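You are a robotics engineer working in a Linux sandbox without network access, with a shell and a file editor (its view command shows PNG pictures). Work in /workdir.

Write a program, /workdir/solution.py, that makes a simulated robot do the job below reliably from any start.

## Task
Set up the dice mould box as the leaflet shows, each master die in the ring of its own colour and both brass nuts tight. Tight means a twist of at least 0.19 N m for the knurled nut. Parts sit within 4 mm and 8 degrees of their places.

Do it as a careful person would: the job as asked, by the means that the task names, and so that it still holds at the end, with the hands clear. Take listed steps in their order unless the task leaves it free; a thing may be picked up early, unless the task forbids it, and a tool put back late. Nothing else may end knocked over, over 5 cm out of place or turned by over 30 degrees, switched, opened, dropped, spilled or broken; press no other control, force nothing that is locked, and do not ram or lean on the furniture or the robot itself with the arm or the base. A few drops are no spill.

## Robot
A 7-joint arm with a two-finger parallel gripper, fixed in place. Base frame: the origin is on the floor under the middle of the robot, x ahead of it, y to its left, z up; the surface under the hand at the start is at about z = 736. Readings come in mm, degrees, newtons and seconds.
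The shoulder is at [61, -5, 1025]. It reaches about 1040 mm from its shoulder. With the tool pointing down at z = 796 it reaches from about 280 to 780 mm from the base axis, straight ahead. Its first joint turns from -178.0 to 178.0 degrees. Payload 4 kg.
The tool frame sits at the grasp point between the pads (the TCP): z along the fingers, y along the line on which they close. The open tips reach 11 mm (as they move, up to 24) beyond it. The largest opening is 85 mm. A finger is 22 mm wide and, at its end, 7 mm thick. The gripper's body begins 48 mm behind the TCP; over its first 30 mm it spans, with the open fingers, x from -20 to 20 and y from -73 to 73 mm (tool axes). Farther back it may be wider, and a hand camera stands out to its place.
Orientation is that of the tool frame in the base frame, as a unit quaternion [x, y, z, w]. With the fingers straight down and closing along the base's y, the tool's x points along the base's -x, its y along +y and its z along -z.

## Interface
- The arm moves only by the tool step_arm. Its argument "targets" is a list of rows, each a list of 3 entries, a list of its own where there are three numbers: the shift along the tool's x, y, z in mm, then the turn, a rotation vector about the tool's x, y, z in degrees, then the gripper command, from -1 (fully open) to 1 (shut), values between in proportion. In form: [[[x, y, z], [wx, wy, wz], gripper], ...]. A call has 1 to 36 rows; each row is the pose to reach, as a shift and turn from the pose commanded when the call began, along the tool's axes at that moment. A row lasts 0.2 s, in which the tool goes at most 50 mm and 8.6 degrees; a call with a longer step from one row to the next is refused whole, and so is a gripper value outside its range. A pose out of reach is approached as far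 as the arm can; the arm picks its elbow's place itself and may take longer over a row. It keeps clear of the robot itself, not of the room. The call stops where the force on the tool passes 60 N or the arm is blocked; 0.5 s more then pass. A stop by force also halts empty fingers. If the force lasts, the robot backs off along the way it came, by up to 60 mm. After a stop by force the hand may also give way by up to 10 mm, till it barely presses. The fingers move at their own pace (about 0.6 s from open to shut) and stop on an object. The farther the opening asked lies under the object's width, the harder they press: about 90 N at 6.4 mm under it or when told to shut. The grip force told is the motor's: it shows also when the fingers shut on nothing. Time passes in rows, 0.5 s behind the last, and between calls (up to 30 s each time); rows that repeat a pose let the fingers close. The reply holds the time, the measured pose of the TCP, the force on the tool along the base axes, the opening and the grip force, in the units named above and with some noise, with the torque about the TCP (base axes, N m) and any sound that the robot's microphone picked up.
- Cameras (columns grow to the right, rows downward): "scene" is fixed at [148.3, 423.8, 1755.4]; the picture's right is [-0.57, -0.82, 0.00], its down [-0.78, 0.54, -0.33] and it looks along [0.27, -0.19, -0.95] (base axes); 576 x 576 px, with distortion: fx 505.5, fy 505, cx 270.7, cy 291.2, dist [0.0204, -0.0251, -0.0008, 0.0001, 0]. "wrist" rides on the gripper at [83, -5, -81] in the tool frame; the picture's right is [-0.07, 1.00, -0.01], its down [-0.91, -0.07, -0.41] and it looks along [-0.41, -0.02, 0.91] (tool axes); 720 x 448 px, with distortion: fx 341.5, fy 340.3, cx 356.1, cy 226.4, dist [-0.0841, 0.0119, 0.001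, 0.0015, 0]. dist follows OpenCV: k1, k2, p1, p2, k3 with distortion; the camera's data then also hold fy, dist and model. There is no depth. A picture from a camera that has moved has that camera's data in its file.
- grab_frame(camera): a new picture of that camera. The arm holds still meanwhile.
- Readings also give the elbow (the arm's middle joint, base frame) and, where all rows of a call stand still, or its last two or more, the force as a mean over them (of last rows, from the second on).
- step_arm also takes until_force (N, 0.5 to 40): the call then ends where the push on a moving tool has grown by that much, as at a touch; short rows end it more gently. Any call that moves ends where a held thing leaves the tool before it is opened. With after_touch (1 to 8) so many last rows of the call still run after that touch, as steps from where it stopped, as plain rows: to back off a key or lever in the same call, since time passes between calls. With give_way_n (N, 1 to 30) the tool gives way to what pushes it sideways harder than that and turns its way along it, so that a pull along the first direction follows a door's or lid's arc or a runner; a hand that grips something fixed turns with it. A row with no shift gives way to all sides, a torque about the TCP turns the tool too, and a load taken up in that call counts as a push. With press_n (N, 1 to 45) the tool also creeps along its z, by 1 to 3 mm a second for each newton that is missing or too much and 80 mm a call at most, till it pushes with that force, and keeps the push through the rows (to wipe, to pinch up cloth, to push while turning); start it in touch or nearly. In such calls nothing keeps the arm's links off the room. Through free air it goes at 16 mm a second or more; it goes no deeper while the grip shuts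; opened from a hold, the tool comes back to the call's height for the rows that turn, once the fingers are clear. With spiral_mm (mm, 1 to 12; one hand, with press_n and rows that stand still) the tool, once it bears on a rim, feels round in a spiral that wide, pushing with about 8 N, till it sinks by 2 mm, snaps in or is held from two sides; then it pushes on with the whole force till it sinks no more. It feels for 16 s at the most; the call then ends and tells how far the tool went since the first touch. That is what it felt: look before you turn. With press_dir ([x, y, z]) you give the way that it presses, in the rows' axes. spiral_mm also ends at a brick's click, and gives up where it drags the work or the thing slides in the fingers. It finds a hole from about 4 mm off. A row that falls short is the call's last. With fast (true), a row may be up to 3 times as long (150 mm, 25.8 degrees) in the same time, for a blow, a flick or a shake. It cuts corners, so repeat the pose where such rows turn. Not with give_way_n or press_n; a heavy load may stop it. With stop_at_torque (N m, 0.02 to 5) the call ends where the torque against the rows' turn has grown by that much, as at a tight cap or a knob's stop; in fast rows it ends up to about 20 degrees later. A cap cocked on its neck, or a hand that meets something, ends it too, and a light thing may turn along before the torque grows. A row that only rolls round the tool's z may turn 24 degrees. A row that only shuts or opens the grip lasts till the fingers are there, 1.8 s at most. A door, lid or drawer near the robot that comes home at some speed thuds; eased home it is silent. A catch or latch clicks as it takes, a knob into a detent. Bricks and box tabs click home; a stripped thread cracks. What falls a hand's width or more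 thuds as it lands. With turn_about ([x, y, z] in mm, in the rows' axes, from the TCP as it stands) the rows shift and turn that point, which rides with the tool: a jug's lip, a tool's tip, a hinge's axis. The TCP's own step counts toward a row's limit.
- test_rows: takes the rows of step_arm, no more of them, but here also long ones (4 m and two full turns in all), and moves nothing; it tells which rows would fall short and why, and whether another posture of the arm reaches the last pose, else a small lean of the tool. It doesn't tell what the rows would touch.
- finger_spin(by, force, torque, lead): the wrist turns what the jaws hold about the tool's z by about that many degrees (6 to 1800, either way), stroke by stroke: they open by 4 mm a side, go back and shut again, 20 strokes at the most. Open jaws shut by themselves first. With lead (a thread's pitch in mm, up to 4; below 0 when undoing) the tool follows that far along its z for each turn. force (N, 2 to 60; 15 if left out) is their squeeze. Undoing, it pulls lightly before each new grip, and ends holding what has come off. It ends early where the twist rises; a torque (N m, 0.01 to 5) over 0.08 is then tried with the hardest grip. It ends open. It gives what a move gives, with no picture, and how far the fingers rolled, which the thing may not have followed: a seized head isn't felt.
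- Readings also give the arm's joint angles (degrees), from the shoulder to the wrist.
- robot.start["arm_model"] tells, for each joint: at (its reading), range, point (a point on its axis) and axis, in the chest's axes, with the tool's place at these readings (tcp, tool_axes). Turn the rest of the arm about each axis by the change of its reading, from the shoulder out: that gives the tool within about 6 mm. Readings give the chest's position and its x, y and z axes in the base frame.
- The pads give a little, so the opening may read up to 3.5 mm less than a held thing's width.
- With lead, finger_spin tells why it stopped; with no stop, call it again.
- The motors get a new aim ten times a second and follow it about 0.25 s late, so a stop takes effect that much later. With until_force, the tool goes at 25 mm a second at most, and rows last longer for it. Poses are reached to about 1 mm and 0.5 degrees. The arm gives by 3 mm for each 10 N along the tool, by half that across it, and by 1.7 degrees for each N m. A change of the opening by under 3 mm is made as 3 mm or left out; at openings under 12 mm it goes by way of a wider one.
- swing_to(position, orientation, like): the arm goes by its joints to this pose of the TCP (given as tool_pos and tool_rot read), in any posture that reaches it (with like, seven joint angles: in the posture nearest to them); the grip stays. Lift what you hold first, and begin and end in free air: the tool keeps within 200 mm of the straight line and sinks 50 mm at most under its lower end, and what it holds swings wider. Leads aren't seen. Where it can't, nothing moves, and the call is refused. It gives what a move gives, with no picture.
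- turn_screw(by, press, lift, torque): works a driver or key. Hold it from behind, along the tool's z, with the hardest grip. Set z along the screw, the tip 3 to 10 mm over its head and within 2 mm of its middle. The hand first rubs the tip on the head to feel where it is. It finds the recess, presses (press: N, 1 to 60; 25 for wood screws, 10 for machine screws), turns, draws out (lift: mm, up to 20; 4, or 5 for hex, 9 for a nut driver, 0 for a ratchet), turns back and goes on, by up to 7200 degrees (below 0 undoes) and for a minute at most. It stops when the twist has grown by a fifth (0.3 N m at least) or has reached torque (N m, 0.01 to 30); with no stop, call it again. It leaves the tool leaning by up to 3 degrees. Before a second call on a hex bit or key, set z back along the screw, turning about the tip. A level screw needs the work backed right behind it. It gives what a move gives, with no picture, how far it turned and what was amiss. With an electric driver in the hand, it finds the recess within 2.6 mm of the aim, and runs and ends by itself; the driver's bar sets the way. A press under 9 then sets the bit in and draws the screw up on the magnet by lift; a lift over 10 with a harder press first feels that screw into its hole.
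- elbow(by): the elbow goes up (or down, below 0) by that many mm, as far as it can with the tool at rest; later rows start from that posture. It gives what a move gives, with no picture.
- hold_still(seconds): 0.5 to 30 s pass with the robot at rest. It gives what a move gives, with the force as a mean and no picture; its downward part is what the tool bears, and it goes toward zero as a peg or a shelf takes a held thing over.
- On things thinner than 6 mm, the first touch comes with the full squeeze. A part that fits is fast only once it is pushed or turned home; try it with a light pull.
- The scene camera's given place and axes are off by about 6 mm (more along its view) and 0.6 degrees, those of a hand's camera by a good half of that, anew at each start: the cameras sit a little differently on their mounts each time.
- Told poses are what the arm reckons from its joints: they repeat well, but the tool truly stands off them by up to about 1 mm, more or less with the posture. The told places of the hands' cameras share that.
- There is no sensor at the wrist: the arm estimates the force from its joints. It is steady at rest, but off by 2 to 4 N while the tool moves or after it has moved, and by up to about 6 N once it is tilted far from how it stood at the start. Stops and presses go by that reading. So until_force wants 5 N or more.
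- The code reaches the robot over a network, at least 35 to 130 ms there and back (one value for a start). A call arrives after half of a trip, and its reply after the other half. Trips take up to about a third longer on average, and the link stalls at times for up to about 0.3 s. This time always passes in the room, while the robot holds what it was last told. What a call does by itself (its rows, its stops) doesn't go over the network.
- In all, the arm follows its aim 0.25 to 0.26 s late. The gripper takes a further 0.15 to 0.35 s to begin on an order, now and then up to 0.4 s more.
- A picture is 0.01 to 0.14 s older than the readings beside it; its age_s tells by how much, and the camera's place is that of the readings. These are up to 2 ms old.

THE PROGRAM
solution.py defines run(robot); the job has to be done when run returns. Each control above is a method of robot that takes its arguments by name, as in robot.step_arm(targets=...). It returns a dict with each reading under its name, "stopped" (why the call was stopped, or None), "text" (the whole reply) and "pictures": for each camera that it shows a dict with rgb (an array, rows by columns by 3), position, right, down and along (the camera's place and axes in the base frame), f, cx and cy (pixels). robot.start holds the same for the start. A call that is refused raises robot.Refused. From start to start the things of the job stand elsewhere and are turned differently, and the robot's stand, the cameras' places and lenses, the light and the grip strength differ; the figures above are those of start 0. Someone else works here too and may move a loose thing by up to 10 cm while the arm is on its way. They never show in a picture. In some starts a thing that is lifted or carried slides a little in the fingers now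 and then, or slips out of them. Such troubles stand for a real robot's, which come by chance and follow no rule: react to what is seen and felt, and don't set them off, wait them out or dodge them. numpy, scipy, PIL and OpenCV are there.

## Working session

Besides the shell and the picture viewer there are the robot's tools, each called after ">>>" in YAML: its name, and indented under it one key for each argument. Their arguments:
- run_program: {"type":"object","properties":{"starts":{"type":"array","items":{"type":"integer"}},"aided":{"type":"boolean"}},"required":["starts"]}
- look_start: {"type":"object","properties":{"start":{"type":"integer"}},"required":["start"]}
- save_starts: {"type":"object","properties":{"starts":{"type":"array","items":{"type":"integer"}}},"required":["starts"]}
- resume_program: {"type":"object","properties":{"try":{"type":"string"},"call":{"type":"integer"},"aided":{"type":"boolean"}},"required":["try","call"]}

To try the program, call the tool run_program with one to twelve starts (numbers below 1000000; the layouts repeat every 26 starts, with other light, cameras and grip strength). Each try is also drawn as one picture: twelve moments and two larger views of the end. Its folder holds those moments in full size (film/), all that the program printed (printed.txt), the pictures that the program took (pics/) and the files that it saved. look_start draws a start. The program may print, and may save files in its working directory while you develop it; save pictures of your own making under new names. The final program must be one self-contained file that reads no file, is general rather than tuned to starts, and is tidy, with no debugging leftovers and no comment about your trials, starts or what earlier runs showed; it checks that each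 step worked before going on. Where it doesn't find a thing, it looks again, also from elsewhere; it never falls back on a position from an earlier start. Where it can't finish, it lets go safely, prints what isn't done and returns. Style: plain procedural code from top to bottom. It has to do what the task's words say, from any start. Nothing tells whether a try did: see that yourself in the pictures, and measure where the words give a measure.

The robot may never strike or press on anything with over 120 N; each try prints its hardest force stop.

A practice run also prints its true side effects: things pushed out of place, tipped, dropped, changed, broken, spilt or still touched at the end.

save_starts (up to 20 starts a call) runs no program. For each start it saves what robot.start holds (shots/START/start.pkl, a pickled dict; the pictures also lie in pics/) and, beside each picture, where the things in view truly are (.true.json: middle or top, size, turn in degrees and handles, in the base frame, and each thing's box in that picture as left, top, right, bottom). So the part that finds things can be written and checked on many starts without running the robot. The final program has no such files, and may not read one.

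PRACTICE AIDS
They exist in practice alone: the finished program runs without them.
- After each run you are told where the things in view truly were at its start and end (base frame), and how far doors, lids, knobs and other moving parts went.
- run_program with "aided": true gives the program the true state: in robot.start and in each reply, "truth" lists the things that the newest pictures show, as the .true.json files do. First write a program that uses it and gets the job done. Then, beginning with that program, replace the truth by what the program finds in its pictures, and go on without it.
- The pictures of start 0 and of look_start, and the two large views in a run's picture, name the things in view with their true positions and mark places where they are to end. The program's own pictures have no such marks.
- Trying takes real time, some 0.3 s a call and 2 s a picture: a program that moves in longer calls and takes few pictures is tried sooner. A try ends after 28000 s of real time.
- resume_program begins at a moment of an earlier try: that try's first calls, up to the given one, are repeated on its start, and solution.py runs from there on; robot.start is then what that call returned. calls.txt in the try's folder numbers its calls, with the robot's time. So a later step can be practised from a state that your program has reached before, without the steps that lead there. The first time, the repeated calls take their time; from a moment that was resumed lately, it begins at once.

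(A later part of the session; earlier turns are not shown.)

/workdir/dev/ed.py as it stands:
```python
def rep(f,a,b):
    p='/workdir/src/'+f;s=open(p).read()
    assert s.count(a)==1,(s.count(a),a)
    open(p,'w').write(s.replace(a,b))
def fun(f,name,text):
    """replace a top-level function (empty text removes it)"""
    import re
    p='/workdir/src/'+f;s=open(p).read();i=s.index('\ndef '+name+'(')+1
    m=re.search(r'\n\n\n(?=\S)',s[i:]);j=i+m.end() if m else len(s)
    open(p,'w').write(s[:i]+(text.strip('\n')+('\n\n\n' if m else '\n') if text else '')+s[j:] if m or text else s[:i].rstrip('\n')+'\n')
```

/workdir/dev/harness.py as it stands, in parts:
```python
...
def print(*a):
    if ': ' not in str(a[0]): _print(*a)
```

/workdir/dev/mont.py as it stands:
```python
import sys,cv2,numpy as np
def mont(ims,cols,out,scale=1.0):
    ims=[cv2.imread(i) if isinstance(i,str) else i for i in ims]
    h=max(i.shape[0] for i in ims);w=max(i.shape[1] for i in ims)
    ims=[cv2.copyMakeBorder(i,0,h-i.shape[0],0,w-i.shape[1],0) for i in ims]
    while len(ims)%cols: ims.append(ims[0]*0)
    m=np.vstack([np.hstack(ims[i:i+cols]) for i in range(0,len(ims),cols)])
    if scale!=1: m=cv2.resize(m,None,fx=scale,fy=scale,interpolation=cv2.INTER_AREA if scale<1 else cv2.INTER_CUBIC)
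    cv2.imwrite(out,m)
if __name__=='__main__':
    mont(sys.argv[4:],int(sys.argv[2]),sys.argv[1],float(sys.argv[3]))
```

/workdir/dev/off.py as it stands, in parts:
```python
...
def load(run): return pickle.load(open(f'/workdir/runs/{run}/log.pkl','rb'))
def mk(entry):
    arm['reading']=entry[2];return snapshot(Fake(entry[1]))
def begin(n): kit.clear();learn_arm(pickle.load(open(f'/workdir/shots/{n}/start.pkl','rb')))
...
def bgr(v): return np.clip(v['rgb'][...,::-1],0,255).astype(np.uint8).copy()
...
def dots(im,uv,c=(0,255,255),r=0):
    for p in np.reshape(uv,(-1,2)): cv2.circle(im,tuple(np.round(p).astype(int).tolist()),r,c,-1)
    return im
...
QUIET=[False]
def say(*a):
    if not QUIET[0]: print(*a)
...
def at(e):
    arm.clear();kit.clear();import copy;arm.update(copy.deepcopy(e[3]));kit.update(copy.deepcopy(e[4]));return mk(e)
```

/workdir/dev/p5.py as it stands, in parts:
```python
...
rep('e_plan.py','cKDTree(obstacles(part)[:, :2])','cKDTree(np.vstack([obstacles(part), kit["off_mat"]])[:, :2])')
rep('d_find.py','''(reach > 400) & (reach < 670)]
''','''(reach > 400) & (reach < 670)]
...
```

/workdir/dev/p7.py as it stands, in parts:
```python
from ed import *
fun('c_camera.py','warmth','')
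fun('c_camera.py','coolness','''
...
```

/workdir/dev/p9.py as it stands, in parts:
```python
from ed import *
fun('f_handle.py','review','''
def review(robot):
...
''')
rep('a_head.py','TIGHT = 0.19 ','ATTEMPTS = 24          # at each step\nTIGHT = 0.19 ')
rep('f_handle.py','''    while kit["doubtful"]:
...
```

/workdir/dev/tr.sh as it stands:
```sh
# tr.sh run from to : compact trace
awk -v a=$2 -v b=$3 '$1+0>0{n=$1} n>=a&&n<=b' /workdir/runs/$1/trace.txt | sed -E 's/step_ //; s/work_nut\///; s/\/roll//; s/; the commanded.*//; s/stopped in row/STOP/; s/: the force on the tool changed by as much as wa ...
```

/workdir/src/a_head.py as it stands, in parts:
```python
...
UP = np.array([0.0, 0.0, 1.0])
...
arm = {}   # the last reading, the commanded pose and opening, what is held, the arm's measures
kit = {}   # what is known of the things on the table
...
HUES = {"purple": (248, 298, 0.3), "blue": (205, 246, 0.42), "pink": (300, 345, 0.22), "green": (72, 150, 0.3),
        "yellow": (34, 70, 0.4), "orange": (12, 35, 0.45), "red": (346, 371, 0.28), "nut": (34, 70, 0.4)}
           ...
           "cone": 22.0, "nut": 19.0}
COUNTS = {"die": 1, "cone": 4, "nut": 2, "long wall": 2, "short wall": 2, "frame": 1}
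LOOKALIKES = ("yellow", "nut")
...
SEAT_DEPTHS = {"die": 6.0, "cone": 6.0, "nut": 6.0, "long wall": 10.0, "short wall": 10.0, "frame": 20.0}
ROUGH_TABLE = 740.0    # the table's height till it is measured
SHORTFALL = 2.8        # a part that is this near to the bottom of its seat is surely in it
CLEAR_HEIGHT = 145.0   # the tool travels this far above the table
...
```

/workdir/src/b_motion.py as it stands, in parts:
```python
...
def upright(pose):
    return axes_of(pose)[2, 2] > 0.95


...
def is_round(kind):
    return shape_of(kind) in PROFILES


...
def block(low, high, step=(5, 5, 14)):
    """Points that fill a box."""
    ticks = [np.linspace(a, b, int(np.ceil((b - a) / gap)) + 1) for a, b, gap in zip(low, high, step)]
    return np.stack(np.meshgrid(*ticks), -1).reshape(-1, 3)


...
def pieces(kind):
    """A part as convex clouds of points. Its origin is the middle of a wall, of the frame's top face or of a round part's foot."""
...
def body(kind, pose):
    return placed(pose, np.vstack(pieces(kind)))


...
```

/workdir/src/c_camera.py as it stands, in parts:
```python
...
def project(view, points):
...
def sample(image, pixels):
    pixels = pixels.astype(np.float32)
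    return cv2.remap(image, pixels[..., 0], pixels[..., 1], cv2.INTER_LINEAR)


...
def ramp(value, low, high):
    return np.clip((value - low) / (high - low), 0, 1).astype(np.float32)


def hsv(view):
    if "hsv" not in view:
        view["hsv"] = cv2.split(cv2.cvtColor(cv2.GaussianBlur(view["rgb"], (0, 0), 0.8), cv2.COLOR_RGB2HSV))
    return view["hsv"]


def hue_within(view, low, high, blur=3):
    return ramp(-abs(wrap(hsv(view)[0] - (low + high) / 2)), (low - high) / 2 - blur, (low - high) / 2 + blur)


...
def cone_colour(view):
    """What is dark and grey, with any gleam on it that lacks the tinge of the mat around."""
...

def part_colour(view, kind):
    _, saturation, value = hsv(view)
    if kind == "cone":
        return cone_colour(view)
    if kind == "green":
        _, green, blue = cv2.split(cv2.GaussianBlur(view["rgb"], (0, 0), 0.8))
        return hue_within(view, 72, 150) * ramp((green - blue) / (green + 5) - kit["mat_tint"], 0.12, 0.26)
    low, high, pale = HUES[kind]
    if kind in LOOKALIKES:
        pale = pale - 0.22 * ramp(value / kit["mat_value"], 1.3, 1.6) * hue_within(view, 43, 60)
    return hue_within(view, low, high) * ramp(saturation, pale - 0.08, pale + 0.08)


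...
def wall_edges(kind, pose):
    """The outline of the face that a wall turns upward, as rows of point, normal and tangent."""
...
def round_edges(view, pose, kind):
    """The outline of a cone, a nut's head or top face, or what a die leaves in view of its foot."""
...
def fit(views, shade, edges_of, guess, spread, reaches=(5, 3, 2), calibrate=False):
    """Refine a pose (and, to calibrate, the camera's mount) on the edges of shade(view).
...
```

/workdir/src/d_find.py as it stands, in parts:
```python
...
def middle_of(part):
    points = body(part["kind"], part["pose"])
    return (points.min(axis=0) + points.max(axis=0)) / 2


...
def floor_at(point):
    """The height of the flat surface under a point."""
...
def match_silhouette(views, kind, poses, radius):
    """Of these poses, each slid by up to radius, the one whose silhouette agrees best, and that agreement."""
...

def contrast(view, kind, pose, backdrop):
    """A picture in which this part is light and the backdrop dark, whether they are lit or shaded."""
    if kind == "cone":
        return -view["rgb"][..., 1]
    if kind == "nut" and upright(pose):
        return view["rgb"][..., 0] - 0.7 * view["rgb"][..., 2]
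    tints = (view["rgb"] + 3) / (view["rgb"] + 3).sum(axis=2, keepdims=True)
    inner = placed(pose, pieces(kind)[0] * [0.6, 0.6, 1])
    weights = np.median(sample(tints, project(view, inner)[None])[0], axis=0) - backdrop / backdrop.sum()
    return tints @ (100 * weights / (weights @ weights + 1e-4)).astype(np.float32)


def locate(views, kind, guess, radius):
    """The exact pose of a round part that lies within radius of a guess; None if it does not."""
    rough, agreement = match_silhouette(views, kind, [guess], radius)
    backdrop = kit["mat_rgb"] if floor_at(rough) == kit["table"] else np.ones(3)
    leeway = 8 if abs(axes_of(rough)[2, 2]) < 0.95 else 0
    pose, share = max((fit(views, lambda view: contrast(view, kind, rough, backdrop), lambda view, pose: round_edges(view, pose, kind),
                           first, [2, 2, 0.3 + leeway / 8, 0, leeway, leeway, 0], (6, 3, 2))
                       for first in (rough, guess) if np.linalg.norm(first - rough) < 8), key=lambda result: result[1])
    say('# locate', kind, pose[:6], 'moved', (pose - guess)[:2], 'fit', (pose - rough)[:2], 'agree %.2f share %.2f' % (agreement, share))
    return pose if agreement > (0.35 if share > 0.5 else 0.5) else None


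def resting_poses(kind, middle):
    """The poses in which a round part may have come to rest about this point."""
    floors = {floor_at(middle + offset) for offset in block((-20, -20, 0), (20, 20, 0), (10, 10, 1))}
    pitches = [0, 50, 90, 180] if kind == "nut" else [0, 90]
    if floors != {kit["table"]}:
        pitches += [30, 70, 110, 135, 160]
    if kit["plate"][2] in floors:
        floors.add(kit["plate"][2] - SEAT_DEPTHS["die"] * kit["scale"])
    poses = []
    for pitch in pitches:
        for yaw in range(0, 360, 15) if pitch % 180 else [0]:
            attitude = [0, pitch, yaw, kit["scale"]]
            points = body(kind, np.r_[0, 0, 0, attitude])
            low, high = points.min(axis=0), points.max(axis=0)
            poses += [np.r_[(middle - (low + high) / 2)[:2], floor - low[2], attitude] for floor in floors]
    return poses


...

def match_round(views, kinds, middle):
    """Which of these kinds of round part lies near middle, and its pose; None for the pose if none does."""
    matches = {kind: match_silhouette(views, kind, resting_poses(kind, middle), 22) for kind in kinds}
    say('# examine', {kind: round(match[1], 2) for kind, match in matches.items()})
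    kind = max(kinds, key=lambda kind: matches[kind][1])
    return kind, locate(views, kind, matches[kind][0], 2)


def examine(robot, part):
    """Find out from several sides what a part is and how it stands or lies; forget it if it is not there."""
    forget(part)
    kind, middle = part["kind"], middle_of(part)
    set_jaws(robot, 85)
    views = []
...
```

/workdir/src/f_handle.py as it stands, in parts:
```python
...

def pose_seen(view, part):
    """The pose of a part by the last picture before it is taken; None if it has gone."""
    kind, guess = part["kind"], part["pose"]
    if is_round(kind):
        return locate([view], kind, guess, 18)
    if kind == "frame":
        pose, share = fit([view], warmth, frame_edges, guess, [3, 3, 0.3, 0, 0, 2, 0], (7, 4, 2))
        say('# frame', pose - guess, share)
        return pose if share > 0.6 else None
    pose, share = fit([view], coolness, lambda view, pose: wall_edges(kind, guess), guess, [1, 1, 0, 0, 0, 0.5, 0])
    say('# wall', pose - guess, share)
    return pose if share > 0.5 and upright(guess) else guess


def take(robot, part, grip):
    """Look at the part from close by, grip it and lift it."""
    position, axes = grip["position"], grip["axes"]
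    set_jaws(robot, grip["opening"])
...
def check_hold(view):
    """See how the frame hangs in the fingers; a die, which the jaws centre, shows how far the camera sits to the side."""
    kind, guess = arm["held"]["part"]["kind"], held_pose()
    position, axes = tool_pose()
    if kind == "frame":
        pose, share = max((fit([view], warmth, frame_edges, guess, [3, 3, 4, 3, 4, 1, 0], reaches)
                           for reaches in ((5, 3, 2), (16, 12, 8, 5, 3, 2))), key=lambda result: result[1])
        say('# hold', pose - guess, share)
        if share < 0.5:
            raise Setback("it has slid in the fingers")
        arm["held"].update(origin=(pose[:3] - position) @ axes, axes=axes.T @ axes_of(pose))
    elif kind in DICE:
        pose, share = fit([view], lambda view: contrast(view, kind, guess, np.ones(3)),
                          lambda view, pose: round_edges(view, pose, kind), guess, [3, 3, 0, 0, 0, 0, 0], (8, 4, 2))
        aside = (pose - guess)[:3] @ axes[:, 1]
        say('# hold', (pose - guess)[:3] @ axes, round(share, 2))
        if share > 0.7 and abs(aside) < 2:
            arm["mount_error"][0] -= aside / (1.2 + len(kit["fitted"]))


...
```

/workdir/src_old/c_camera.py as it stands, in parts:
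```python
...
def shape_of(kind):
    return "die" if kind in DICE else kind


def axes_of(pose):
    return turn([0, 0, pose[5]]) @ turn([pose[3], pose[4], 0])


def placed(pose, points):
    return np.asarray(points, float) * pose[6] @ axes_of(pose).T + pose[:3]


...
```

```bash
cd /workdir/dev; cat n7.py; echo ----; cat n6.py; echo ----; cat n5.py; echo ---; cat k2.py; echo ---; cat off.py ed.py
```

```text
from off import *
N=pickle.load(open('cones.pkl','rb'));ims=[];QUIET[0]=True;seen=[]
def sharp(view,pose):
    "mean outward rise of the green channel along the outline"
    e=hull_edges(view,pose,pieces('cone')[0]);px=project(view,placed(pose,e[:,:3]));n=(project(view,placed(pose,e[:,:3]+.1*e[:,6:]))-px)[:,::-1]*[1,-1]
    n*=(np.sign((n*(px-px.mean(0))).sum(1))/(np.linalg.norm(n,axis=1)+1e-9))[:,None];I=shade(view)
    return (sample(I,(px-n)[None])-sample(I,(px+n)[None])).mean()
for j,(run,pics,E,p) in enumerate(N):
    if any(r==run and np.hypot(q[0]-p[0],q[1]-p[1])<8 and abs(q[5]-p[5])<15 for r,q in seen): continue
    seen.append((run,p));at(E[0]);V=[mk(e) for e in E];pose=np.r_[p,kit['scale']];mid=middle_of(dict(kind='cone',pose=pose))
    best,a=match_silhouette(V,'cone',resting_poses('cone',mid),8);c=middle_of(dict(kind='cone',pose=best))
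    if a<.5: continue
    flip=pose_from(2*c-best[:3],turn([0,0,best[5]+180])@turn([0,180-best[4],0]));flip[3:6]=0,180-best[4],best[5]+180
    lee=8*(best[4]%180>0);out=[]
    for shade in (lambda v:-v['rgb'][...,1],lambda v:0.8*v['rgb'][...,0]-v['rgb'][...,1],lambda v:-40*np.log(np.maximum(v['rgb'][...,1]-0.7*v['rgb'][...,0],0)+5)):
        F=[fit(V,shade,lambda v,q:round_edges(v,q,'cone'),g,[2,2,.3+lee/8,0,lee,lee,0],(4,3,2)) for g in (best,flip)]
        S=[np.mean([sharp(v,f[0]) for v in V]) for f in F];out+=[F[0][1]-F[1][1],S[0]/S[1]-1]
    print(j,'p%d'%best[4],*['%+.2f'%x for x in out],'%.2f'%max(F[0][1],F[1][1]),end='\n' if len(seen)%2 else '   | ')
    q=F[int(out[-1]<0)][0]
    for v in V[:2]:
        uv=project(v,mid);im=sample(np.clip(bgr(v)*1.5,0,255).astype(np.uint8),np.stack(np.meshgrid(*[np.linspace(-22,22,100)]*2),-1)+uv)
        if best[4] or out[-1]<0.05: ims.append(dots(im,(project(v,placed(q,UP*25))-uv)*100/44+50,(0,0,255),2));cv2.putText(ims[-1],'%d'%j,(0,11),0,.4,(255,0,0),1)
mont(ims,12,'/workdir/m1.png',1)
----
from off import *
N=pickle.load(open('cones.pkl','rb'));ims=[];QUIET[0]=True;seen=[]
for j,(run,pics,E,p) in enumerate(N):
    if any(r==run and np.hypot(q[0]-p[0],q[1]-p[1])<8 and abs(q[5]-p[5])<15 for r,q in seen): continue
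    seen.append((run,p));at(E[0]);V=[mk(e) for e in E];pose=np.r_[p,kit['scale']];mid=middle_of(dict(kind='cone',pose=pose))
    best,a=match_silhouette(V,'cone',resting_poses('cone',mid),8);c=middle_of(dict(kind='cone',pose=best))
    flip=pose_from(2*c-best[:3],axes_of(best)@turn([0,180,0]));b=match_silhouette(V,'cone',[flip],8)[1]
    for v in V[:2]:
        uv=project(v,mid);im=sample(np.clip(bgr(v)*1.5,0,255).astype(np.uint8),np.stack(np.meshgrid(*[np.linspace(-22,22,80)]*2),-1)+uv);ims.append(dots(im,(project(v,placed(best,UP*26))-uv)*80/44+40,(0,0,255),1))
    cv2.putText(ims[-2],'%d p%d'%(j,best[4]),(0,11),0,.4,(255,0,0),1);cv2.putText(ims[-1],'%.2f%+.2f'%(a,a-b),(0,11),0,.38,(255,0,0),1)
mont(ims,16,'/workdir/m1.png',1)
----
from off import *
N=pickle.load(open('nuts.pkl','rb'));QUIET[0]=True
tilt={9,12,16,18,20,22,40,42,44,46,50,57,61,64,78};lie={24,26,29,38,52,54,59,73,74,75,77}
for j,(run,pics,E,p) in enumerate(N):
    at(E[0]);V=[mk(e) for e in E];pose=np.r_[p,kit['scale']];mid=middle_of(dict(kind='nut',pose=pose))
    P=resting_poses('nut',mid);sc={a:match_silhouette(V,'nut',[q for q in P if q[4]==a],8)[1] for a in sorted({q[4] for q in P})}
    want=50 if j in tilt else 90 if j in lie else 0
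    m=sc[want]-max(v for a,v in sc.items() if a!=want)
    print('%d:%d %.2f%+.2f%s'%(j,want,sc[want],m,' !!!'+str({a:round(v,2) for a,v in sc.items()}) if m<0.02 else ''),end=' | ')
---
from off import *
import off
K=pickle.load(open('takes.pkl','rb'));E={};msg=[];off.say=lambda *a:msg.append(a[-1])
for run,i,e,kind,g,ref in K:
    v=at(e);g=np.r_[g,kit['scale']];p=locate([v],kind,g,18);R=tool_pose()[1]
    if p is None: print(run,i,kind,'NONE',msg[-1]);continue
    E.setdefault(run,[]).append((i,kind,(np.r_[p[:2]-ref,0]@R)[:2],msg[-1]))
A={}
for run,l in E.items():
    m=np.median([x[2] for x in l if x[1]!='cone'],axis=0)
    for i,kind,d,s in l:
        A.setdefault(kind,[]).append(np.r_[d-m,float(s.split()[1]),float(s.split()[3])])
        if np.hypot(*(d-m))>1.3: print(run,i,kind,d,m,s)
for k,a in A.items(): print(k,len(a),'mean',np.mean(a,0),'sd',np.std(a,0)[:2],'min',np.min(a,0)[2:])
---
# offline helpers: loads the sources, replays logged pictures
import glob,pickle,sys,json,time
sys.path.insert(0,'/workdir/dev')
from mont import mont
for f in sorted(glob.glob('/workdir/src/[a-y]_*.py')): exec(compile(open(f).read(),f,'exec'))
np.set_printoptions(precision=2,suppress=True,linewidth=170)
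class Fake:
    def __init__(s,r): s.r=r
    def grab_frame(s,camera): return s.r
def load(run): return pickle.load(open(f'/workdir/runs/{run}/log.pkl','rb'))
def mk(entry):
    arm['reading']=entry[2];return snapshot(Fake(entry[1]))
def begin(n): kit.clear();learn_arm(pickle.load(open(f'/workdir/shots/{n}/start.pkl','rb')))
def truth(n): return json.load(open(f'/workdir/shots/{n}/pics/000_scene.true.json'))['things']
def bgr(v): return np.clip(v['rgb'][...,::-1],0,255).astype(np.uint8).copy()
def grey(a): return cv2.cvtColor(np.clip(a*255,0,255).astype(np.uint8),cv2.COLOR_GRAY2BGR)
def dots(im,uv,c=(0,255,255),r=0):
    for p in np.reshape(uv,(-1,2)): cv2.circle(im,tuple(np.round(p).astype(int).tolist()),r,c,-1)
    return im
def crop(v,P,pad=14,size=300,img=None):
    uv=project(v,P);a=np.clip(uv.min(0)-pad,0,[700,430]).astype(int);b=np.clip(uv.max(0)+pad,a+10,[720,448]).astype(int)
    z=size/max(b-a)
    im=cv2.resize((bgr(v) if img is None else img)[a[1]:b[1],a[0]:b[0]],None,fx=z,fy=z,interpolation=cv2.INTER_CUBIC)
    return dots(im,(uv-a+.5)*z-.5,(255,255,255),1 if z>2 else 0)
QUIET=[False]
def say(*a):
    if not QUIET[0]: print(*a)
def ht(R): return np.degrees([np.arctan2(R[0,1],-R[1,1]),np.arctan2(R[2,0],-R[2,2]),R[2,1]])
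def at(e):
    arm.clear();kit.clear();import copy;arm.update(copy.deepcopy(e[3]));kit.update(copy.deepcopy(e[4]));return mk(e)
def rep(f,a,b):
    p='/workdir/src/'+f;s=open(p).read()
    assert s.count(a)==1,(s.count(a),a)
    open(p,'w').write(s.replace(a,b))
def fun(f,name,text):
    """replace a top-level function (empty text removes it)"""
    import re
    p='/workdir/src/'+f;s=open(p).read();i=s.index('\ndef '+name+'(')+1
    m=re.search(r'\n\n\n(?=\S)',s[i:]);j=i+m.end() if m else len(s)
    open(p,'w').write(s[:i]+(text.strip('\n')+('\n\n\n' if m else '\n') if text else '')+s[j:] if m or text else s[:i].rstrip('\n')+'\n')
```

```bash
cd /workdir; cp -r src src_bak3; cd dev; cat > _e.py <<'E'
from ed import *
fun('c_camera.py','part_colour','''
def bright_colour(view, kind):
    _, saturation, value = hsv(view)
    if kind == "green":
        _, green, blue = cv2.split(cv2.GaussianBlur(view["rgb"], (0, 0), 0.8))
        return hue_within(view, 72, 150) * ramp((green - blue) / (green + 5) - kit["mat_tint"], 0.12, 0.26)
    low, high, pale = HUES[kind]
    if kind in LOOKALIKES:
        pale = pale - 0.22 * ramp(value / kit["mat_value"], 1.3, 1.6) * hue_within(view, 43, 60)
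    return hue_within(view, low, high) * ramp(saturation, pale - 0.08, pale + 0.08)


def part_colour(view, kind):
    if kind not in view:
        view[kind] = cone_colour(view) if kind == "cone" else bright_colour(view, kind)
    return view[kind]
''')
fun('d_find.py','contrast','''
def contrast(view, kind, pose, on_mat):
    """A picture in which this part is light and the mat or the plate dark, whether they are lit or shaded."""
    red, green, blue = cv2.split(view["rgb"])
    if kind == "cone":
        return 0.7 * red - green if on_mat and not upright(pose) else -green
    if kind == "nut" and upright(pose):
        return red - 0.7 * blue
    backdrop = kit["mat_rgb"] if on_mat else np.ones(3)
    tints = (view["rgb"] + 3) / (view["rgb"] + 3).sum(axis=2, keepdims=True)
    inner = placed(pose, pieces(kind)[0] * [0.6, 0.6, 1])
    weights = np.median(sample(tints, project(view, inner)[None])[0], axis=0) - backdrop / backdrop.sum()
    return tints @ (100 * weights / (weights @ weights + 1e-4)).astype(np.float32)
''')
fun('d_find.py','locate','''
def locate(views, kind, guess, radius):
    """The exact pose of a round part that lies within radius of a guess, and how well the pictures bear it out."""
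    rough, agreement = match_silhouette(views, kind, [guess], radius)
    on_mat = floor_at(rough) == kit["table"]
    leeway = 8 if abs(axes_of(rough)[2, 2]) < 0.95 else 0
    pose, share = max((fit(views, lambda view: contrast(view, kind, rough, on_mat), lambda view, pose: round_edges(view, pose, kind),
                           first, [2, 2, 0.3 + leeway / 8, 0, leeway, leeway, 0], (6, 3, 2))
                       for first in (rough, guess) if np.linalg.norm(first - rough) < 8), key=lambda result: result[1])
    if radius > 2: say('# locate', kind, pose[:6], 'moved', (pose - guess)[:2], 'fit', (pose - rough)[:2], 'agree %.2f share %.2f' % (agreement, share))  #DBG
    return pose, agreement + 0.3 * share
''')
fun('d_find.py','resting_poses','''
def resting_poses(kind, middle):
    """The poses in which a round part may have come to rest about this point, in groups of like ones."""
    floors = {floor_at(middle + offset) for offset in block((-20, -20, 0), (20, 20, 0), (10, 10, 1))}
    pitches = RESTING_PITCHES[shape_of(kind)] + (() if floors == {kit["table"]} else (30, 70, 110, 135, 160))
    if kit["plate"][2] in floors:
        floors.add(kit["plate"][2] - SEAT_DEPTHS["die"] * kit["scale"])
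    groups = {}
    for floor, pitch in product(floors, pitches):
        for yaw in range(0, 360, 15) if pitch % 180 else [0]:
            attitude = [0, pitch, yaw, kit["scale"]]
            points = body(kind, np.r_[0, 0, 0, attitude])
            low, high = points.min(axis=0), points.max(axis=0)
            groups.setdefault((floor, pitch, yaw // 90), []).append(np.r_[(middle - (low + high) / 2)[:2], floor - low[2], attitude])
    return groups.values()
''')
fun('d_find.py','match_round','''
def match_round(views, kinds, middle):
    """Which of these kinds of round part lies near middle, and its pose; None for the pose if none does."""
    matches = [(kind, *match_silhouette(views, kind, poses, 22)) for kind in kinds for poses in resting_poses(kind, middle)]
    best = (kinds[0], None, CREDIBLE)
    for kind, rough, _ in sorted(matches, key=lambda match: -match[2])[:10]:
        pose, merit = locate(views, kind, rough, 2)
        merit -= 0.03 * (rough[4] not in RESTING_PITCHES[shape_of(kind)])
        if merit > best[2]:
            best = kind, pose, merit
    say('# examine', *best)
    return best[:2]
''')
rep('a_head.py','COUNTS =','RESTING_PITCHES = {"die": (0, 90), "cone": (0, 90, 180), "nut": (0, 50, 90, 180)}\nCOUNTS =')
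rep('a_head.py','SHORTFALL = 2.8 ','CREDIBLE = 0.55        # how well the pictures have to bear out a round part\nSHORTFALL = 2.8 ')
fun('f_handle.py','pose_seen','''
def pose_seen(view, part):
    """The pose of a part by the last picture before it is taken; None if it has gone."""
    kind, guess = part["kind"], part["pose"]
    if not upright(guess):
        return guess
    if is_round(kind):
        pose, merit = locate([view], kind, guess, 18)
        return pose if merit > CREDIBLE else None
    if kind == "frame":
        pose, share = fit([view], warmth, frame_edges, guess, [3, 3, 0.3, 0, 0, 2, 0], (7, 4, 2))
        say('# frame', pose - guess, share)
        return pose if share > 0.6 else None
    pose, share = fit([view], coolness, lambda view, pose: wall_edges(kind, guess), guess, [1, 1, 0, 0, 0, 0.5, 0])
    say('# wall', pose - guess, share)
    return pose if share > 0.5 else guess
''')
rep('f_handle.py','contrast(view, kind, guess, np.ones(3))','contrast(view, kind, guess, False)')
E
python3 _e.py
cat > n8.py <<'E'
from off import *
import off
N=pickle.load(open('cones.pkl','rb'));ims=[];seen=[];msg=[];off.say=lambda *a:msg.append(a)
for j,(run,pics,E,p) in enumerate(N):
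    if any(r==run and np.hypot(q[0]-p[0],q[1]-p[1])<8 and abs(q[5]-p[5])<15 for r,q in seen): continue
    seen.append((run,p));at(E[0]);V=[mk(e) for e in E];pose=np.r_[p,kit['scale']];mid=middle_of(dict(kind='cone',pose=pose))
    t=time.time();_,q=match_round(V,('cone',),mid);t=time.time()-t
    for v in V[:2]:
        uv=project(v,mid);im=sample(np.clip(bgr(v)*1.5,0,255).astype(np.uint8),np.stack(np.meshgrid(*[np.linspace(-22,22,84)]*2),-1)+uv)
        ims.append(im if q is None else dots(im,(project(v,placed(q,UP*25))-uv)*84/44+42,(0,0,255),2))
    cv2.putText(ims[-2],'%d p%s'%(j,'-' if q is None else int(q[4])),(0,11),0,.4,(255,0,0),1);cv2.putText(ims[-1],'%.2f %ds'%(msg[-1][-1],t),(0,11),0,.4,(255,0,0),1)
mont(ims,14,'/workdir/m1.png',1)
E
time python3 n8.py
```

```text
real	1m1.890s
user	1m0.017s
sys	0m0.771s
```

View /workdir/m1.png

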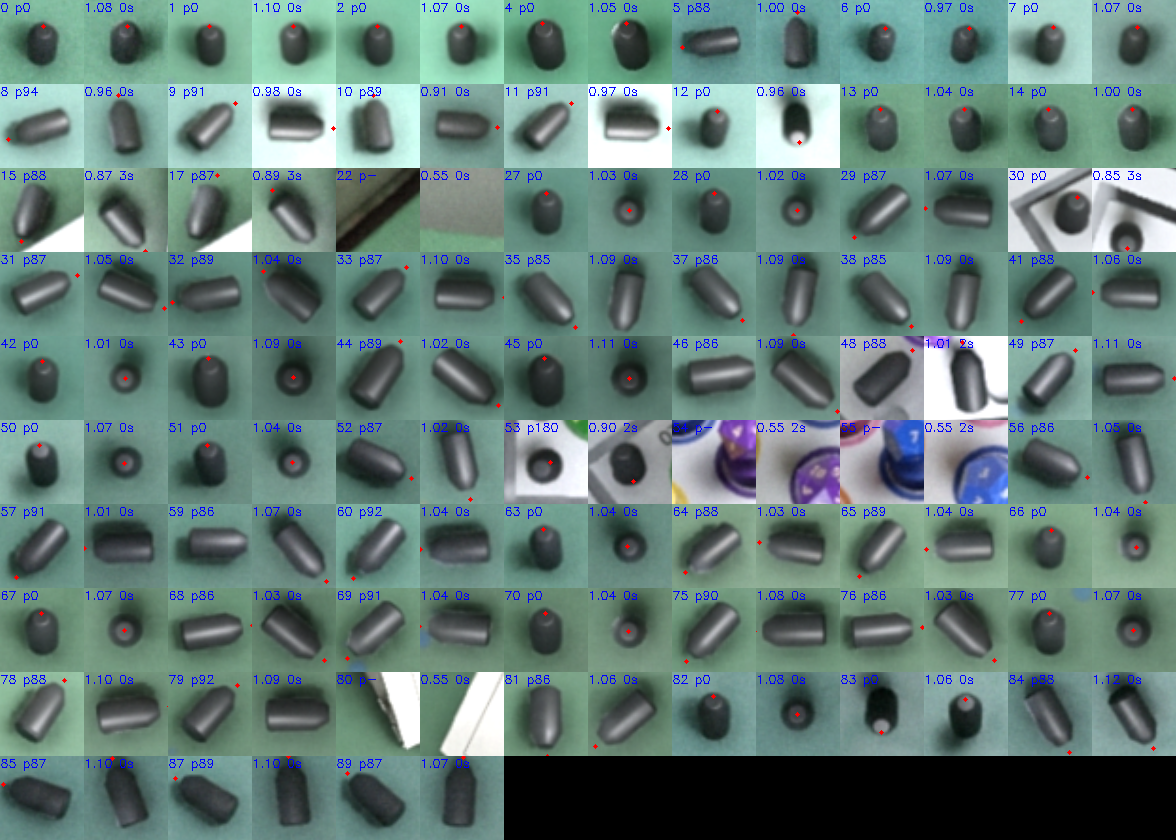

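```bash
cd /workdir/dev; cat > n9.py <<'E'
from off import *
import off
QUIET[0]=True
N=pickle.load(open('cones.pkl','rb'))
for j in (15,17,30,53,0,12):
    run,pics,E,p=N[j];at(E[0]);V=[mk(e) for e in E];pose=np.r_[p,kit['scale']];mid=middle_of(dict(kind='cone',pose=pose))
    M=sorted((match_silhouette(V,'cone',P,22) for P in resting_poses('cone',mid)),key=lambda m:-m[1])[:10]
    R=sorted([(locate(V,'cone',r,2)[1],a,r[2]-kit['table'],r[4],r[5]) for r,a in M])[::-1][:4]
    print(j,run,pics,' | '.join('%.2f %.2f z%d p%d y%d'%x for x in R))
N=pickle.load(open('nuts.pkl','rb'));msg=[];off.say=lambda *a:msg.append(a)
tilt={9,12,16,18,20,22,40,42,44,46,50,57,61,64,78};lie={24,26,29,38,52,54,59,73,74,75,77};ms=[]
for j,(run,pics,E,p) in enumerate(N):
    at(E[0]);V=[mk(e) for e in E];pose=np.r_[p,kit['scale']];mid=middle_of(dict(kind='nut',pose=pose))
    k,q=match_round(V,LOOKALIKES,mid);want=50 if j in tilt else 90 if j in lie else 0;ms.append(msg[-1][-1])
    if q is None or k!='nut' or abs(q[4]-want)>12: print(j,want,k,q,ms[-1])
print(np.sort(ms)[:8])
E
time python3 n9.py; sed -i 's/p=locate(\[v\],kind,g,18);/p,mm=locate([v],kind,g,18);p=p if mm>CREDIBLE else None;/' k2.py; python3 k2.py | tail -14
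```

```text
15 028_start200 [73, 74, 75] 0.87 0.71 z5 p90 y240 | 0.85 0.68 z10 p110 y240 | 0.85 0.72 z5 p90 y60 | 0.84 0.69 z10 p110 y60
17 028_start200 [96, 97, 98] 0.89 0.73 z5 p90 y60 | 0.88 0.73 z5 p90 y240 | 0.86 0.68 z10 p110 y240 | 0.85 0.70 z10 p110 y60
30 028_start201 [110, 111, 112] 0.86 0.64 z31 p160 y270 | 0.85 0.69 z11 p0 y0 | 0.84 0.68 z16 p0 y0 | 0.83 0.64 z31 p160 y255
53 028_start204 [100, 101, 102] 0.90 0.72 z31 p180 y0 | 0.90 0.67 z31 p160 y90 | 0.90 0.71 z16 p0 y0 | 0.87 0.71 z31 p160 y0
0 022_start101 [54, 55, 56] 1.08 0.80 z0 p0 y0 | 0.90 0.73 z22 p180 y0 | 0.61 0.52 z6 p90 y45 | 0.61 0.52 z6 p90 y225
12 022_start106 [87, 88, 89] 0.96 0.75 z0 p0 y0 | 0.81 0.64 z20 p180 y0 | 0.76 0.63 z5 p90 y345 | 0.73 0.60 z5 p90 y0
[0.62 0.9  0.95 0.95 0.96 0.96 0.96 0.97]
028_start201 227 nut [-1.65  0.14] [ 0.05 -0.06] agree 0.92 share 0.93
028_start203 159 cone [-2.83  0.09] [-0.   -0.33] agree 0.66 share 0.74
028_start205 299 nut [-1.27 -0.79] [-0.    0.17] agree 0.90 share 0.93
028_start205 305 nut [-1.38 -1.34] [-0.    0.17] agree 1.04 share 1.00
028_start206 45 red [-1.1   0.08] [0.31 0.08] agree 0.79 share 0.89
purple 26 mean [-0.04  0.03  0.71  0.8 ] sd [0.36 0.39] min [0.61 0.54]
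blue 24 mean [-0.04  0.03  0.85  0.83] sd [0.4  0.34] min [0.75 0.67]
pink 29 mean [ 0.32 -0.07  0.73  0.92] sd [0.34 0.35] min [0.65 0.7 ]
green 22 mean [-0.21  0.19  0.72  0.79] sd [0.4 0.3] min [0.46 0.53]
yellow 25 mean [ 0.53 -0.07  0.86  0.88] sd [0.37 0.4 ] min [0.81 0.55]
orange 22 mean [ 0.17 -0.07  0.84  0.87] sd [0.39 0.31] min [0.78 0.64]
red 35 mean [-0.21 -0.01  0.59  0.84] sd [0.4 0.3] min [0.48 0.62]
cone 91 mean [-0.11 -0.06  0.83  0.91] sd [1.53 0.88] min [0.56 0.43]
nut 33 mean [-0.5  -0.03  0.95  0.96] sd [0.72 0.57] min [0.88 0.93]
real	2m21.982s
user	2m20.446s
sys	0m0.975s
```

```bash
cd /workdir/dev; cat > _e.py <<'E'
from ed import *
rep('d_find.py','''        merit -= 0.03 * (rough[4] not in RESTING_PITCHES[shape_of(kind)])
''','''        merit -= 0.03 * (rough[4] not in RESTING_PITCHES[shape_of(kind)]) + 0.06 * (kind == "cone" and rough[4] > 120)
''')
rep('d_find.py','and its pose; None for the pose if none does."""','and its pose, or None for that. Unlikely poses need more proof."""')
E
python3 _e.py; python3 k2.py | grep " cone " | cut -c1-130; cat t9.py; grep -n "joints allow" -m1 -r ../runs/028_start204/calls.txt | cut -c1-300; python3 - <<'E'
from off import *
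begin(0);print(arm['limits'].tolist(),arm['links'],arm['shoulder'])
E
```

```text
022_start106 55 cone [ 7.89 -8.13] [-0.57 -0.85] agree 0.56 share 0.43
022_start111 65 cone [10.71 -1.29] [0.1  0.02] agree 0.79 share 1.00
028_start200 65 cone [-0.11 -1.63] [-0.32  0.31] agree 0.83 share 1.00
028_start203 159 cone [-2.83  0.09] [-0.   -0.33] agree 0.66 share 0.74
exec(open('/workdir/dev/t5.py').read().split("if __name__")[0])
rng=np.random.default_rng(int(sys.argv[1]));t0=time.time();from collections import Counter;C=Counter();lo,hi=map(int,sys.argv[3:5])
for it in range(int(sys.argv[2])):
    n=int(rng.integers(26));world(n);s=kit['scale'];k=int(rng.integers(lo,hi));S=places()
    for i,(kind,place) in enumerate(S[:k+1]):
        P=[p for p in kit['loose'] if p['kind']==kind]
        if P: forget(P[-1])
        if i<k: kit['fitted'].append(dict(kind=kind,place=place))
    while True:
        c=(kit.get('rack',kit['plate']) if kind in WALLS else kit['plate'])[:3]+np.r_[rng.normal(size=2)*[70,160][it%2],0]
        pose=np.r_[0,0,0,0,rng.choice([51,90,180]) if kind=='nut' else 90,rng.uniform(0,360),s]
        if kind in WALLS: pose[3:5]=rng.choice([0,90,90]),0
        pts=body(kind,pose);pose[:3]=np.r_[(c-(pts.min(0)+pts.max(0))/2)[:2],floor_at(c)-pts[:,2].min()]
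        O=obstacles();O=O[O[:,2]>floor_at(c)+1];pts=body(kind,pose);pts=np.vstack([pts,(pts+pts.mean(0))/2,pts.mean(0)])
        r=np.linalg.norm((c-arm['shoulder'])[:2]);d=cKDTree(O[:,:2]).query(pts[:,:2])[0].min()
        if d>3.5 and 300<r<830:break
    part=dict(kind=kind,pose=pose);kit['loose'].append(part);out=chain(part,place,8)
    bad=out[-1] in('FAIL','LOOP');C[(shape_of(kind),out[-1] if bad else len(out))]+=1
    if bad or it<6: print(n,kind,pose[:6],'r%d'%r,'floor',round(floor_at(c)-kit['table']),'gap %.0f'%d,*out)
print(sorted(C.items(),key=str),time.time()-t0)
[[-175.0, 175.0], [-126.0, 126.0], [-175.0, 175.0], [2.0, 145.0], [-175.0, 175.0], [-117.0, 117.0], [-175.0, 175.0]] [420.79 314.44 309.5 ] [  59.9    0.  1024.9]
```

```bash
cd /workdir; for r in 027_start104 028_start20{0,1,2,3,4,5,6,7}; do grep -B1 -A2 -E "set_down/lower.* w (49|5[0-9])\." runs/$r/trace.txt | sed -E "s/step_ //; s/rearrange\/set_down//; s/\{[^}]*\}//; s/ t [0-9.]+ p / p /; s/ T [^w]* w / w /; s/stopped in row ([0-9]+).*/STOP\1/; s/release\/set_jaws\/roll/open/" | sed "s/^/${r:9} /" | cut -c1-120; done | grep -v "release " | head -70
```

```text
104 22   p 460.0 296.0 779.5 h -44.7 -0.2 0.1 F 0.3 0.5 -0.3 w 50.7 29.0
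104 23 /lower  p 460.2 295.5 760.6 h -44.7 -0.2 0.1 F -0.1 0.1 0.9 w 50.7 28.7 STOP12
104 24 /open  p 460.2 295.5 760.6 h -44.7 -0.2 0.1 F 0.1 0.1 0.9 w 60.0 0.0
104 --
104 47   p 395.9 405.0 841.7 h -16.5 69.9 -0.0 F -1.0 -2.8 0.0 w 52.5 44.8
104 48 /lower  p 395.7 405.3 822.2 h -16.5 69.9 -0.1 F -0.4 -2.6 0.9 w 52.5 45.1 STOP12
104 49 /open  p 395.7 405.2 822.2 h -16.5 69.9 -0.1 F -0.5 -2.7 0.5 w 61.2 0.0
201 1071   p 424.1 432.8 776.2 h -36.8 5.1 -0.1 F -0.3 0.0 -1.2 w 52.4 26.4
201 1072 /lower  p 425.0 433.4 756.1 h -37.0 4.8 -0.1 F 0.0 -0.1 3.4 w 52.1 26.3
201 1073 /open  p 424.9 433.1 756.0 h -37.0 4.8 -0.0 F -0.4 0.7 -1.8 w 61.3 0.1
201 --
201 1097   p 379.2 455.7 839.3 h -12.4 69.9 0.1 F 2.6 -1.3 -2.9 w 52.1 25.2
201 1098 /lower  p 379.0 455.7 819.7 h -12.3 69.9 0.1 F 2.9 -0.5 -1.8 w 52.1 25.4 STOP13
201 1099 /open  p 378.9 455.7 819.6 h -12.3 69.9 0.1 F 2.5 -0.4 -2.3 w 60.8 0.0
203 1177   p 394.1 -494.7 780.8 h -142.3 -0.8 -0.0 F -0.9 0.2 -0.7 w 55.7 19.6
203 1178 /lower  p 394.3 -494.8 760.0 h -142.3 -0.9 0.1 F -1.2 -0.4 1.4 w 55.7 20.0 STOP13
203 1179 /open  p 394.3 -494.7 759.8 h -142.3 -0.9 0.1 F -1.0 -0.3 0.1 w 63.7 0.1
203 --
203 1202   p 433.6 -453.7 804.9 h -117.4 69.8 -0.2 F -1.3 0.6 -1.5 w 56.0 20.1
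203 1203 /lower  p 433.5 -453.6 783.4 h -117.4 69.8 -0.1 F -0.1 -0.3 0.3 w 56.0 20.3 STOP13
203 1204 /open  p 433.5 -453.6 783.3 h -117.4 69.8 -0.1 F 0.0 -0.2 -0.2 w 64.6 0.0
204 1009   p 31.9 -479.7 842.0 h -160.6 55.1 -0.0 F -1.0 -0.6 0.3 w 51.9 49.5
204 1010 /lower  p 32.1 -480.4 822.0 h -160.7 55.1 -0.1 F -0.5 0.0 0.1 w 51.9 49.6 STOP13
204 1011 /open  p 31.6 -479.5 821.9 h -160.6 55.1 -0.0 F -1.1 -0.6 0.5 w 60.8 0.3
205 777   p -124.1 -357.2 781.1 h 157.1 10.6 -0.1 F 0.4 1.6 -0.7 w 56.5 20.0
205 778 /lower  p -124.3 -357.7 761.1 h 157.1 10.8 0.0 F 1.4 1.2 0.5 w 56.5 20.3 STOP13
205 779 /open  p -124.3 -357.7 761.0 h 157.1 10.8 0.0 F 1.2 1.0 -0.2 w 65.2 0.1
205 --
205 874   p -369.3 -280.6 849.9 h 146.0 70.0 0.1 F 2.5 0.3 -1.7 w 56.5 19.9
205 875 /lower  p -369.2 -280.9 831.5 h 146.1 70.1 -0.1 F 2.1 -0.3 0.1 w 56.5 20.0 STOP12
205 876 /open  p -369.1 -281.0 831.5 h 146.1 70.1 -0.1 F 2.5 -0.3 -0.4 w 65.5 0.3
205 --
205 958   p -369.2 -281.3 849.9 h 146.3 70.0 -0.1 F 3.1 0.4 -1.1 w 56.5 19.8
205 959 /lower  p -369.1 -280.9 831.5 h 146.3 70.0 -0.1 F 2.2 -0.1 0.6 w 56.5 19.6 STOP12
205 960 /open  p -369.0 -280.9 831.5 h 146.3 70.0 -0.1 F 2.4 -0.2 0.2 w 65.2 0.1
207 1190   p 375.4 -374.8 776.6 h -139.8 -0.3 0.0 F 0.9 -1.0 -0.5 w 55.4 50.7
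207 1191 /lower  p 375.2 -374.6 756.3 h -139.8 -0.3 0.0 F 1.1 0.7 -0.3 w 55.4 50.7 STOP13
207 1192 /open  p 375.4 -374.8 756.3 h -139.8 -0.3 0.0 F 1.3 0.4 -0.7 w 63.7 0.2
207 --
207 1214   p 372.7 -354.5 803.4 h -79.6 69.9 -0.1 F 0.6 -0.5 1.0 w 55.4 50.4
207 1215 /lower  p 372.1 -354.2 782.7 h -79.7 70.3 -0.2 F -0.2 -2.0 5.1 w 55.4 51.1
207 1216 /open  p 372.3 -354.1 782.7 h -79.7 70.3 -0.2 F -0.3 -2.6 -0.4 w 63.4 0.1
207 --
207 1310   p 376.0 -373.9 776.7 h -139.6 0.1 0.1 F 0.4 -1.3 -1.4 w 55.4 51.1
207 1311 /lower  p 376.1 -374.5 756.5 h -139.7 0.1 0.1 F -0.1 -2.0 0.3 w 55.4 51.5 STOP13
207 1312 /open  p 376.1 -374.5 756.5 h -139.7 0.1 0.1 F -0.1 -2.2 0.2 w 63.7 0.0
207 --
207 1334   p 372.4 -354.5 803.5 h -79.6 70.1 0.0 F 3.6 -2.0 -0.1 w 55.4 50.6
207 1335 /lower  p 372.6 -353.8 783.2 h -79.7 70.5 0.2 F 1.9 -1.9 -0.2 w 55.4 50.8 STOP12
207 1336 /open  p 372.5 -353.8 783.3 h -79.7 70.0 -0.2 F 2.6 -1.6 -0.3 w 63.7 0.1
```

```bash
cd /workdir; cat > dev/h2.py <<'E'
import glob,re,numpy as np,sys
rows=[]
for f in sorted(sum((glob.glob(f'/workdir/runs/{p}*/trace.txt') for p in sys.argv[1:]),[])):
    h=None;last=None;name=''
    for l in open(f):
        if l.startswith('# short'): m=re.findall(r'-?\d+\.?\d*',l);last=list(map(float,m))
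        elif l.startswith('## ') or l.startswith('# SETBACK') or l.startswith('# hold'):
            if last: rows.append((f.split('/')[-2],name,h,last))
            h=None;last=None
            if l.startswith('## '): name=' '.join(l.split()[3:-1])
            if l.startswith('# hold'): h=list(map(float,re.findall(r'-?\d+\.?\d*',l)))
D=[r for r in rows if r[2] and 'die' in r[1]]
ok=np.array([r[2][0] for r in D if r[3][1]==1]);print(len(D),len(ok),'x at first-try successes: mean %.2f sd %.2f'%(ok.mean(),ok.std()),np.sort(ok)[[0,1,2,-3,-2,-1]])
for r in rows:
    if r[3][1]>4 or r[2] and 'die' in r[1] and abs(r[2][0])>1.6: print(*r)
E
python3 dev/h2.py 020 022 028
```

```text
158 95 x at first-try successes: mean -0.55 sd 0.42 [-1.62 -1.45 -1.27  0.31  0.31  0.57]
022_start102 green die [-0.09, 0.3, 0.0, 1.0] [0.9, 5.0, -0.86, -0.65, -0.92]
022_start102 cone None [0.9, 5.0, -0.58, -0.28, -0.86]
022_start103 cone None [1.0, 5.0, -1.06, -0.17, -1.01]
022_start104 blue die [0.12, -0.27, -0.0, 1.0] [1.2, 5.0, -1.24, -0.24, -1.23]
022_start106 red die [2.1, -0.3, -0.0, 0.92] [1.9, 7.0, -1.19, 0.55, -1.95]
022_start108 purple die [-0.15, 0.15, -0.0, 1.0] [1.2, 5.0, -0.5, -0.13, -1.21]
022_start109 cone None [1.4, 5.0, -0.37, 0.23, -1.37]
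022_start109 cone None [0.9, 5.0, -0.51, -0.27, -0.93]
022_start109 long wall None [-0.4, 10.0, 1.68, -0.43, 0.41]
022_start109 long wall None [-0.6, 7.0, 1.62, 0.5, 0.64]
022_start109 frame [0.16, -0.45, -0.17, -0.9, 0.23, -0.12, 0.0, 0.8783783783783784] [3.9, 15.0, -0.48, 1.55, -3.86]
022_start110 cone None [1.2, 5.0, 0.39, -0.48, -1.16]
022_start110 nut None [0.5, 5.0, -0.37, -0.21, -0.5]
022_start111 long wall None [13.6, 39.0, -2.16, 0.42, -13.57]
022_start112 green die [0.22, 0.03, -0.0, 1.0] [0.2, 5.0, -0.55, -0.13, -0.2]
022_start112 cone None [-0.1, 5.0, -0.88, 0.0, 0.09]
028_start201 cone None [0.5, 5.0, -0.78, -0.39, -0.47]
028_start206 yellow die [-1.62, -0.26, 0.0, 0.85] [0.2, 1.0, 0.29, -0.26, -0.23]
028_start207 red die [3.23, -0.04, 0.01, 1.0] [6.1, 39.0, -1.36, 1.53, -6.14]
028_start207 frame [-0.09, 0.38, -0.38, -1.07, 0.28, 0.13, 0.0, 0.8421052631578947] [2.6, 8.0, 1.28, 1.42, -2.6]
```

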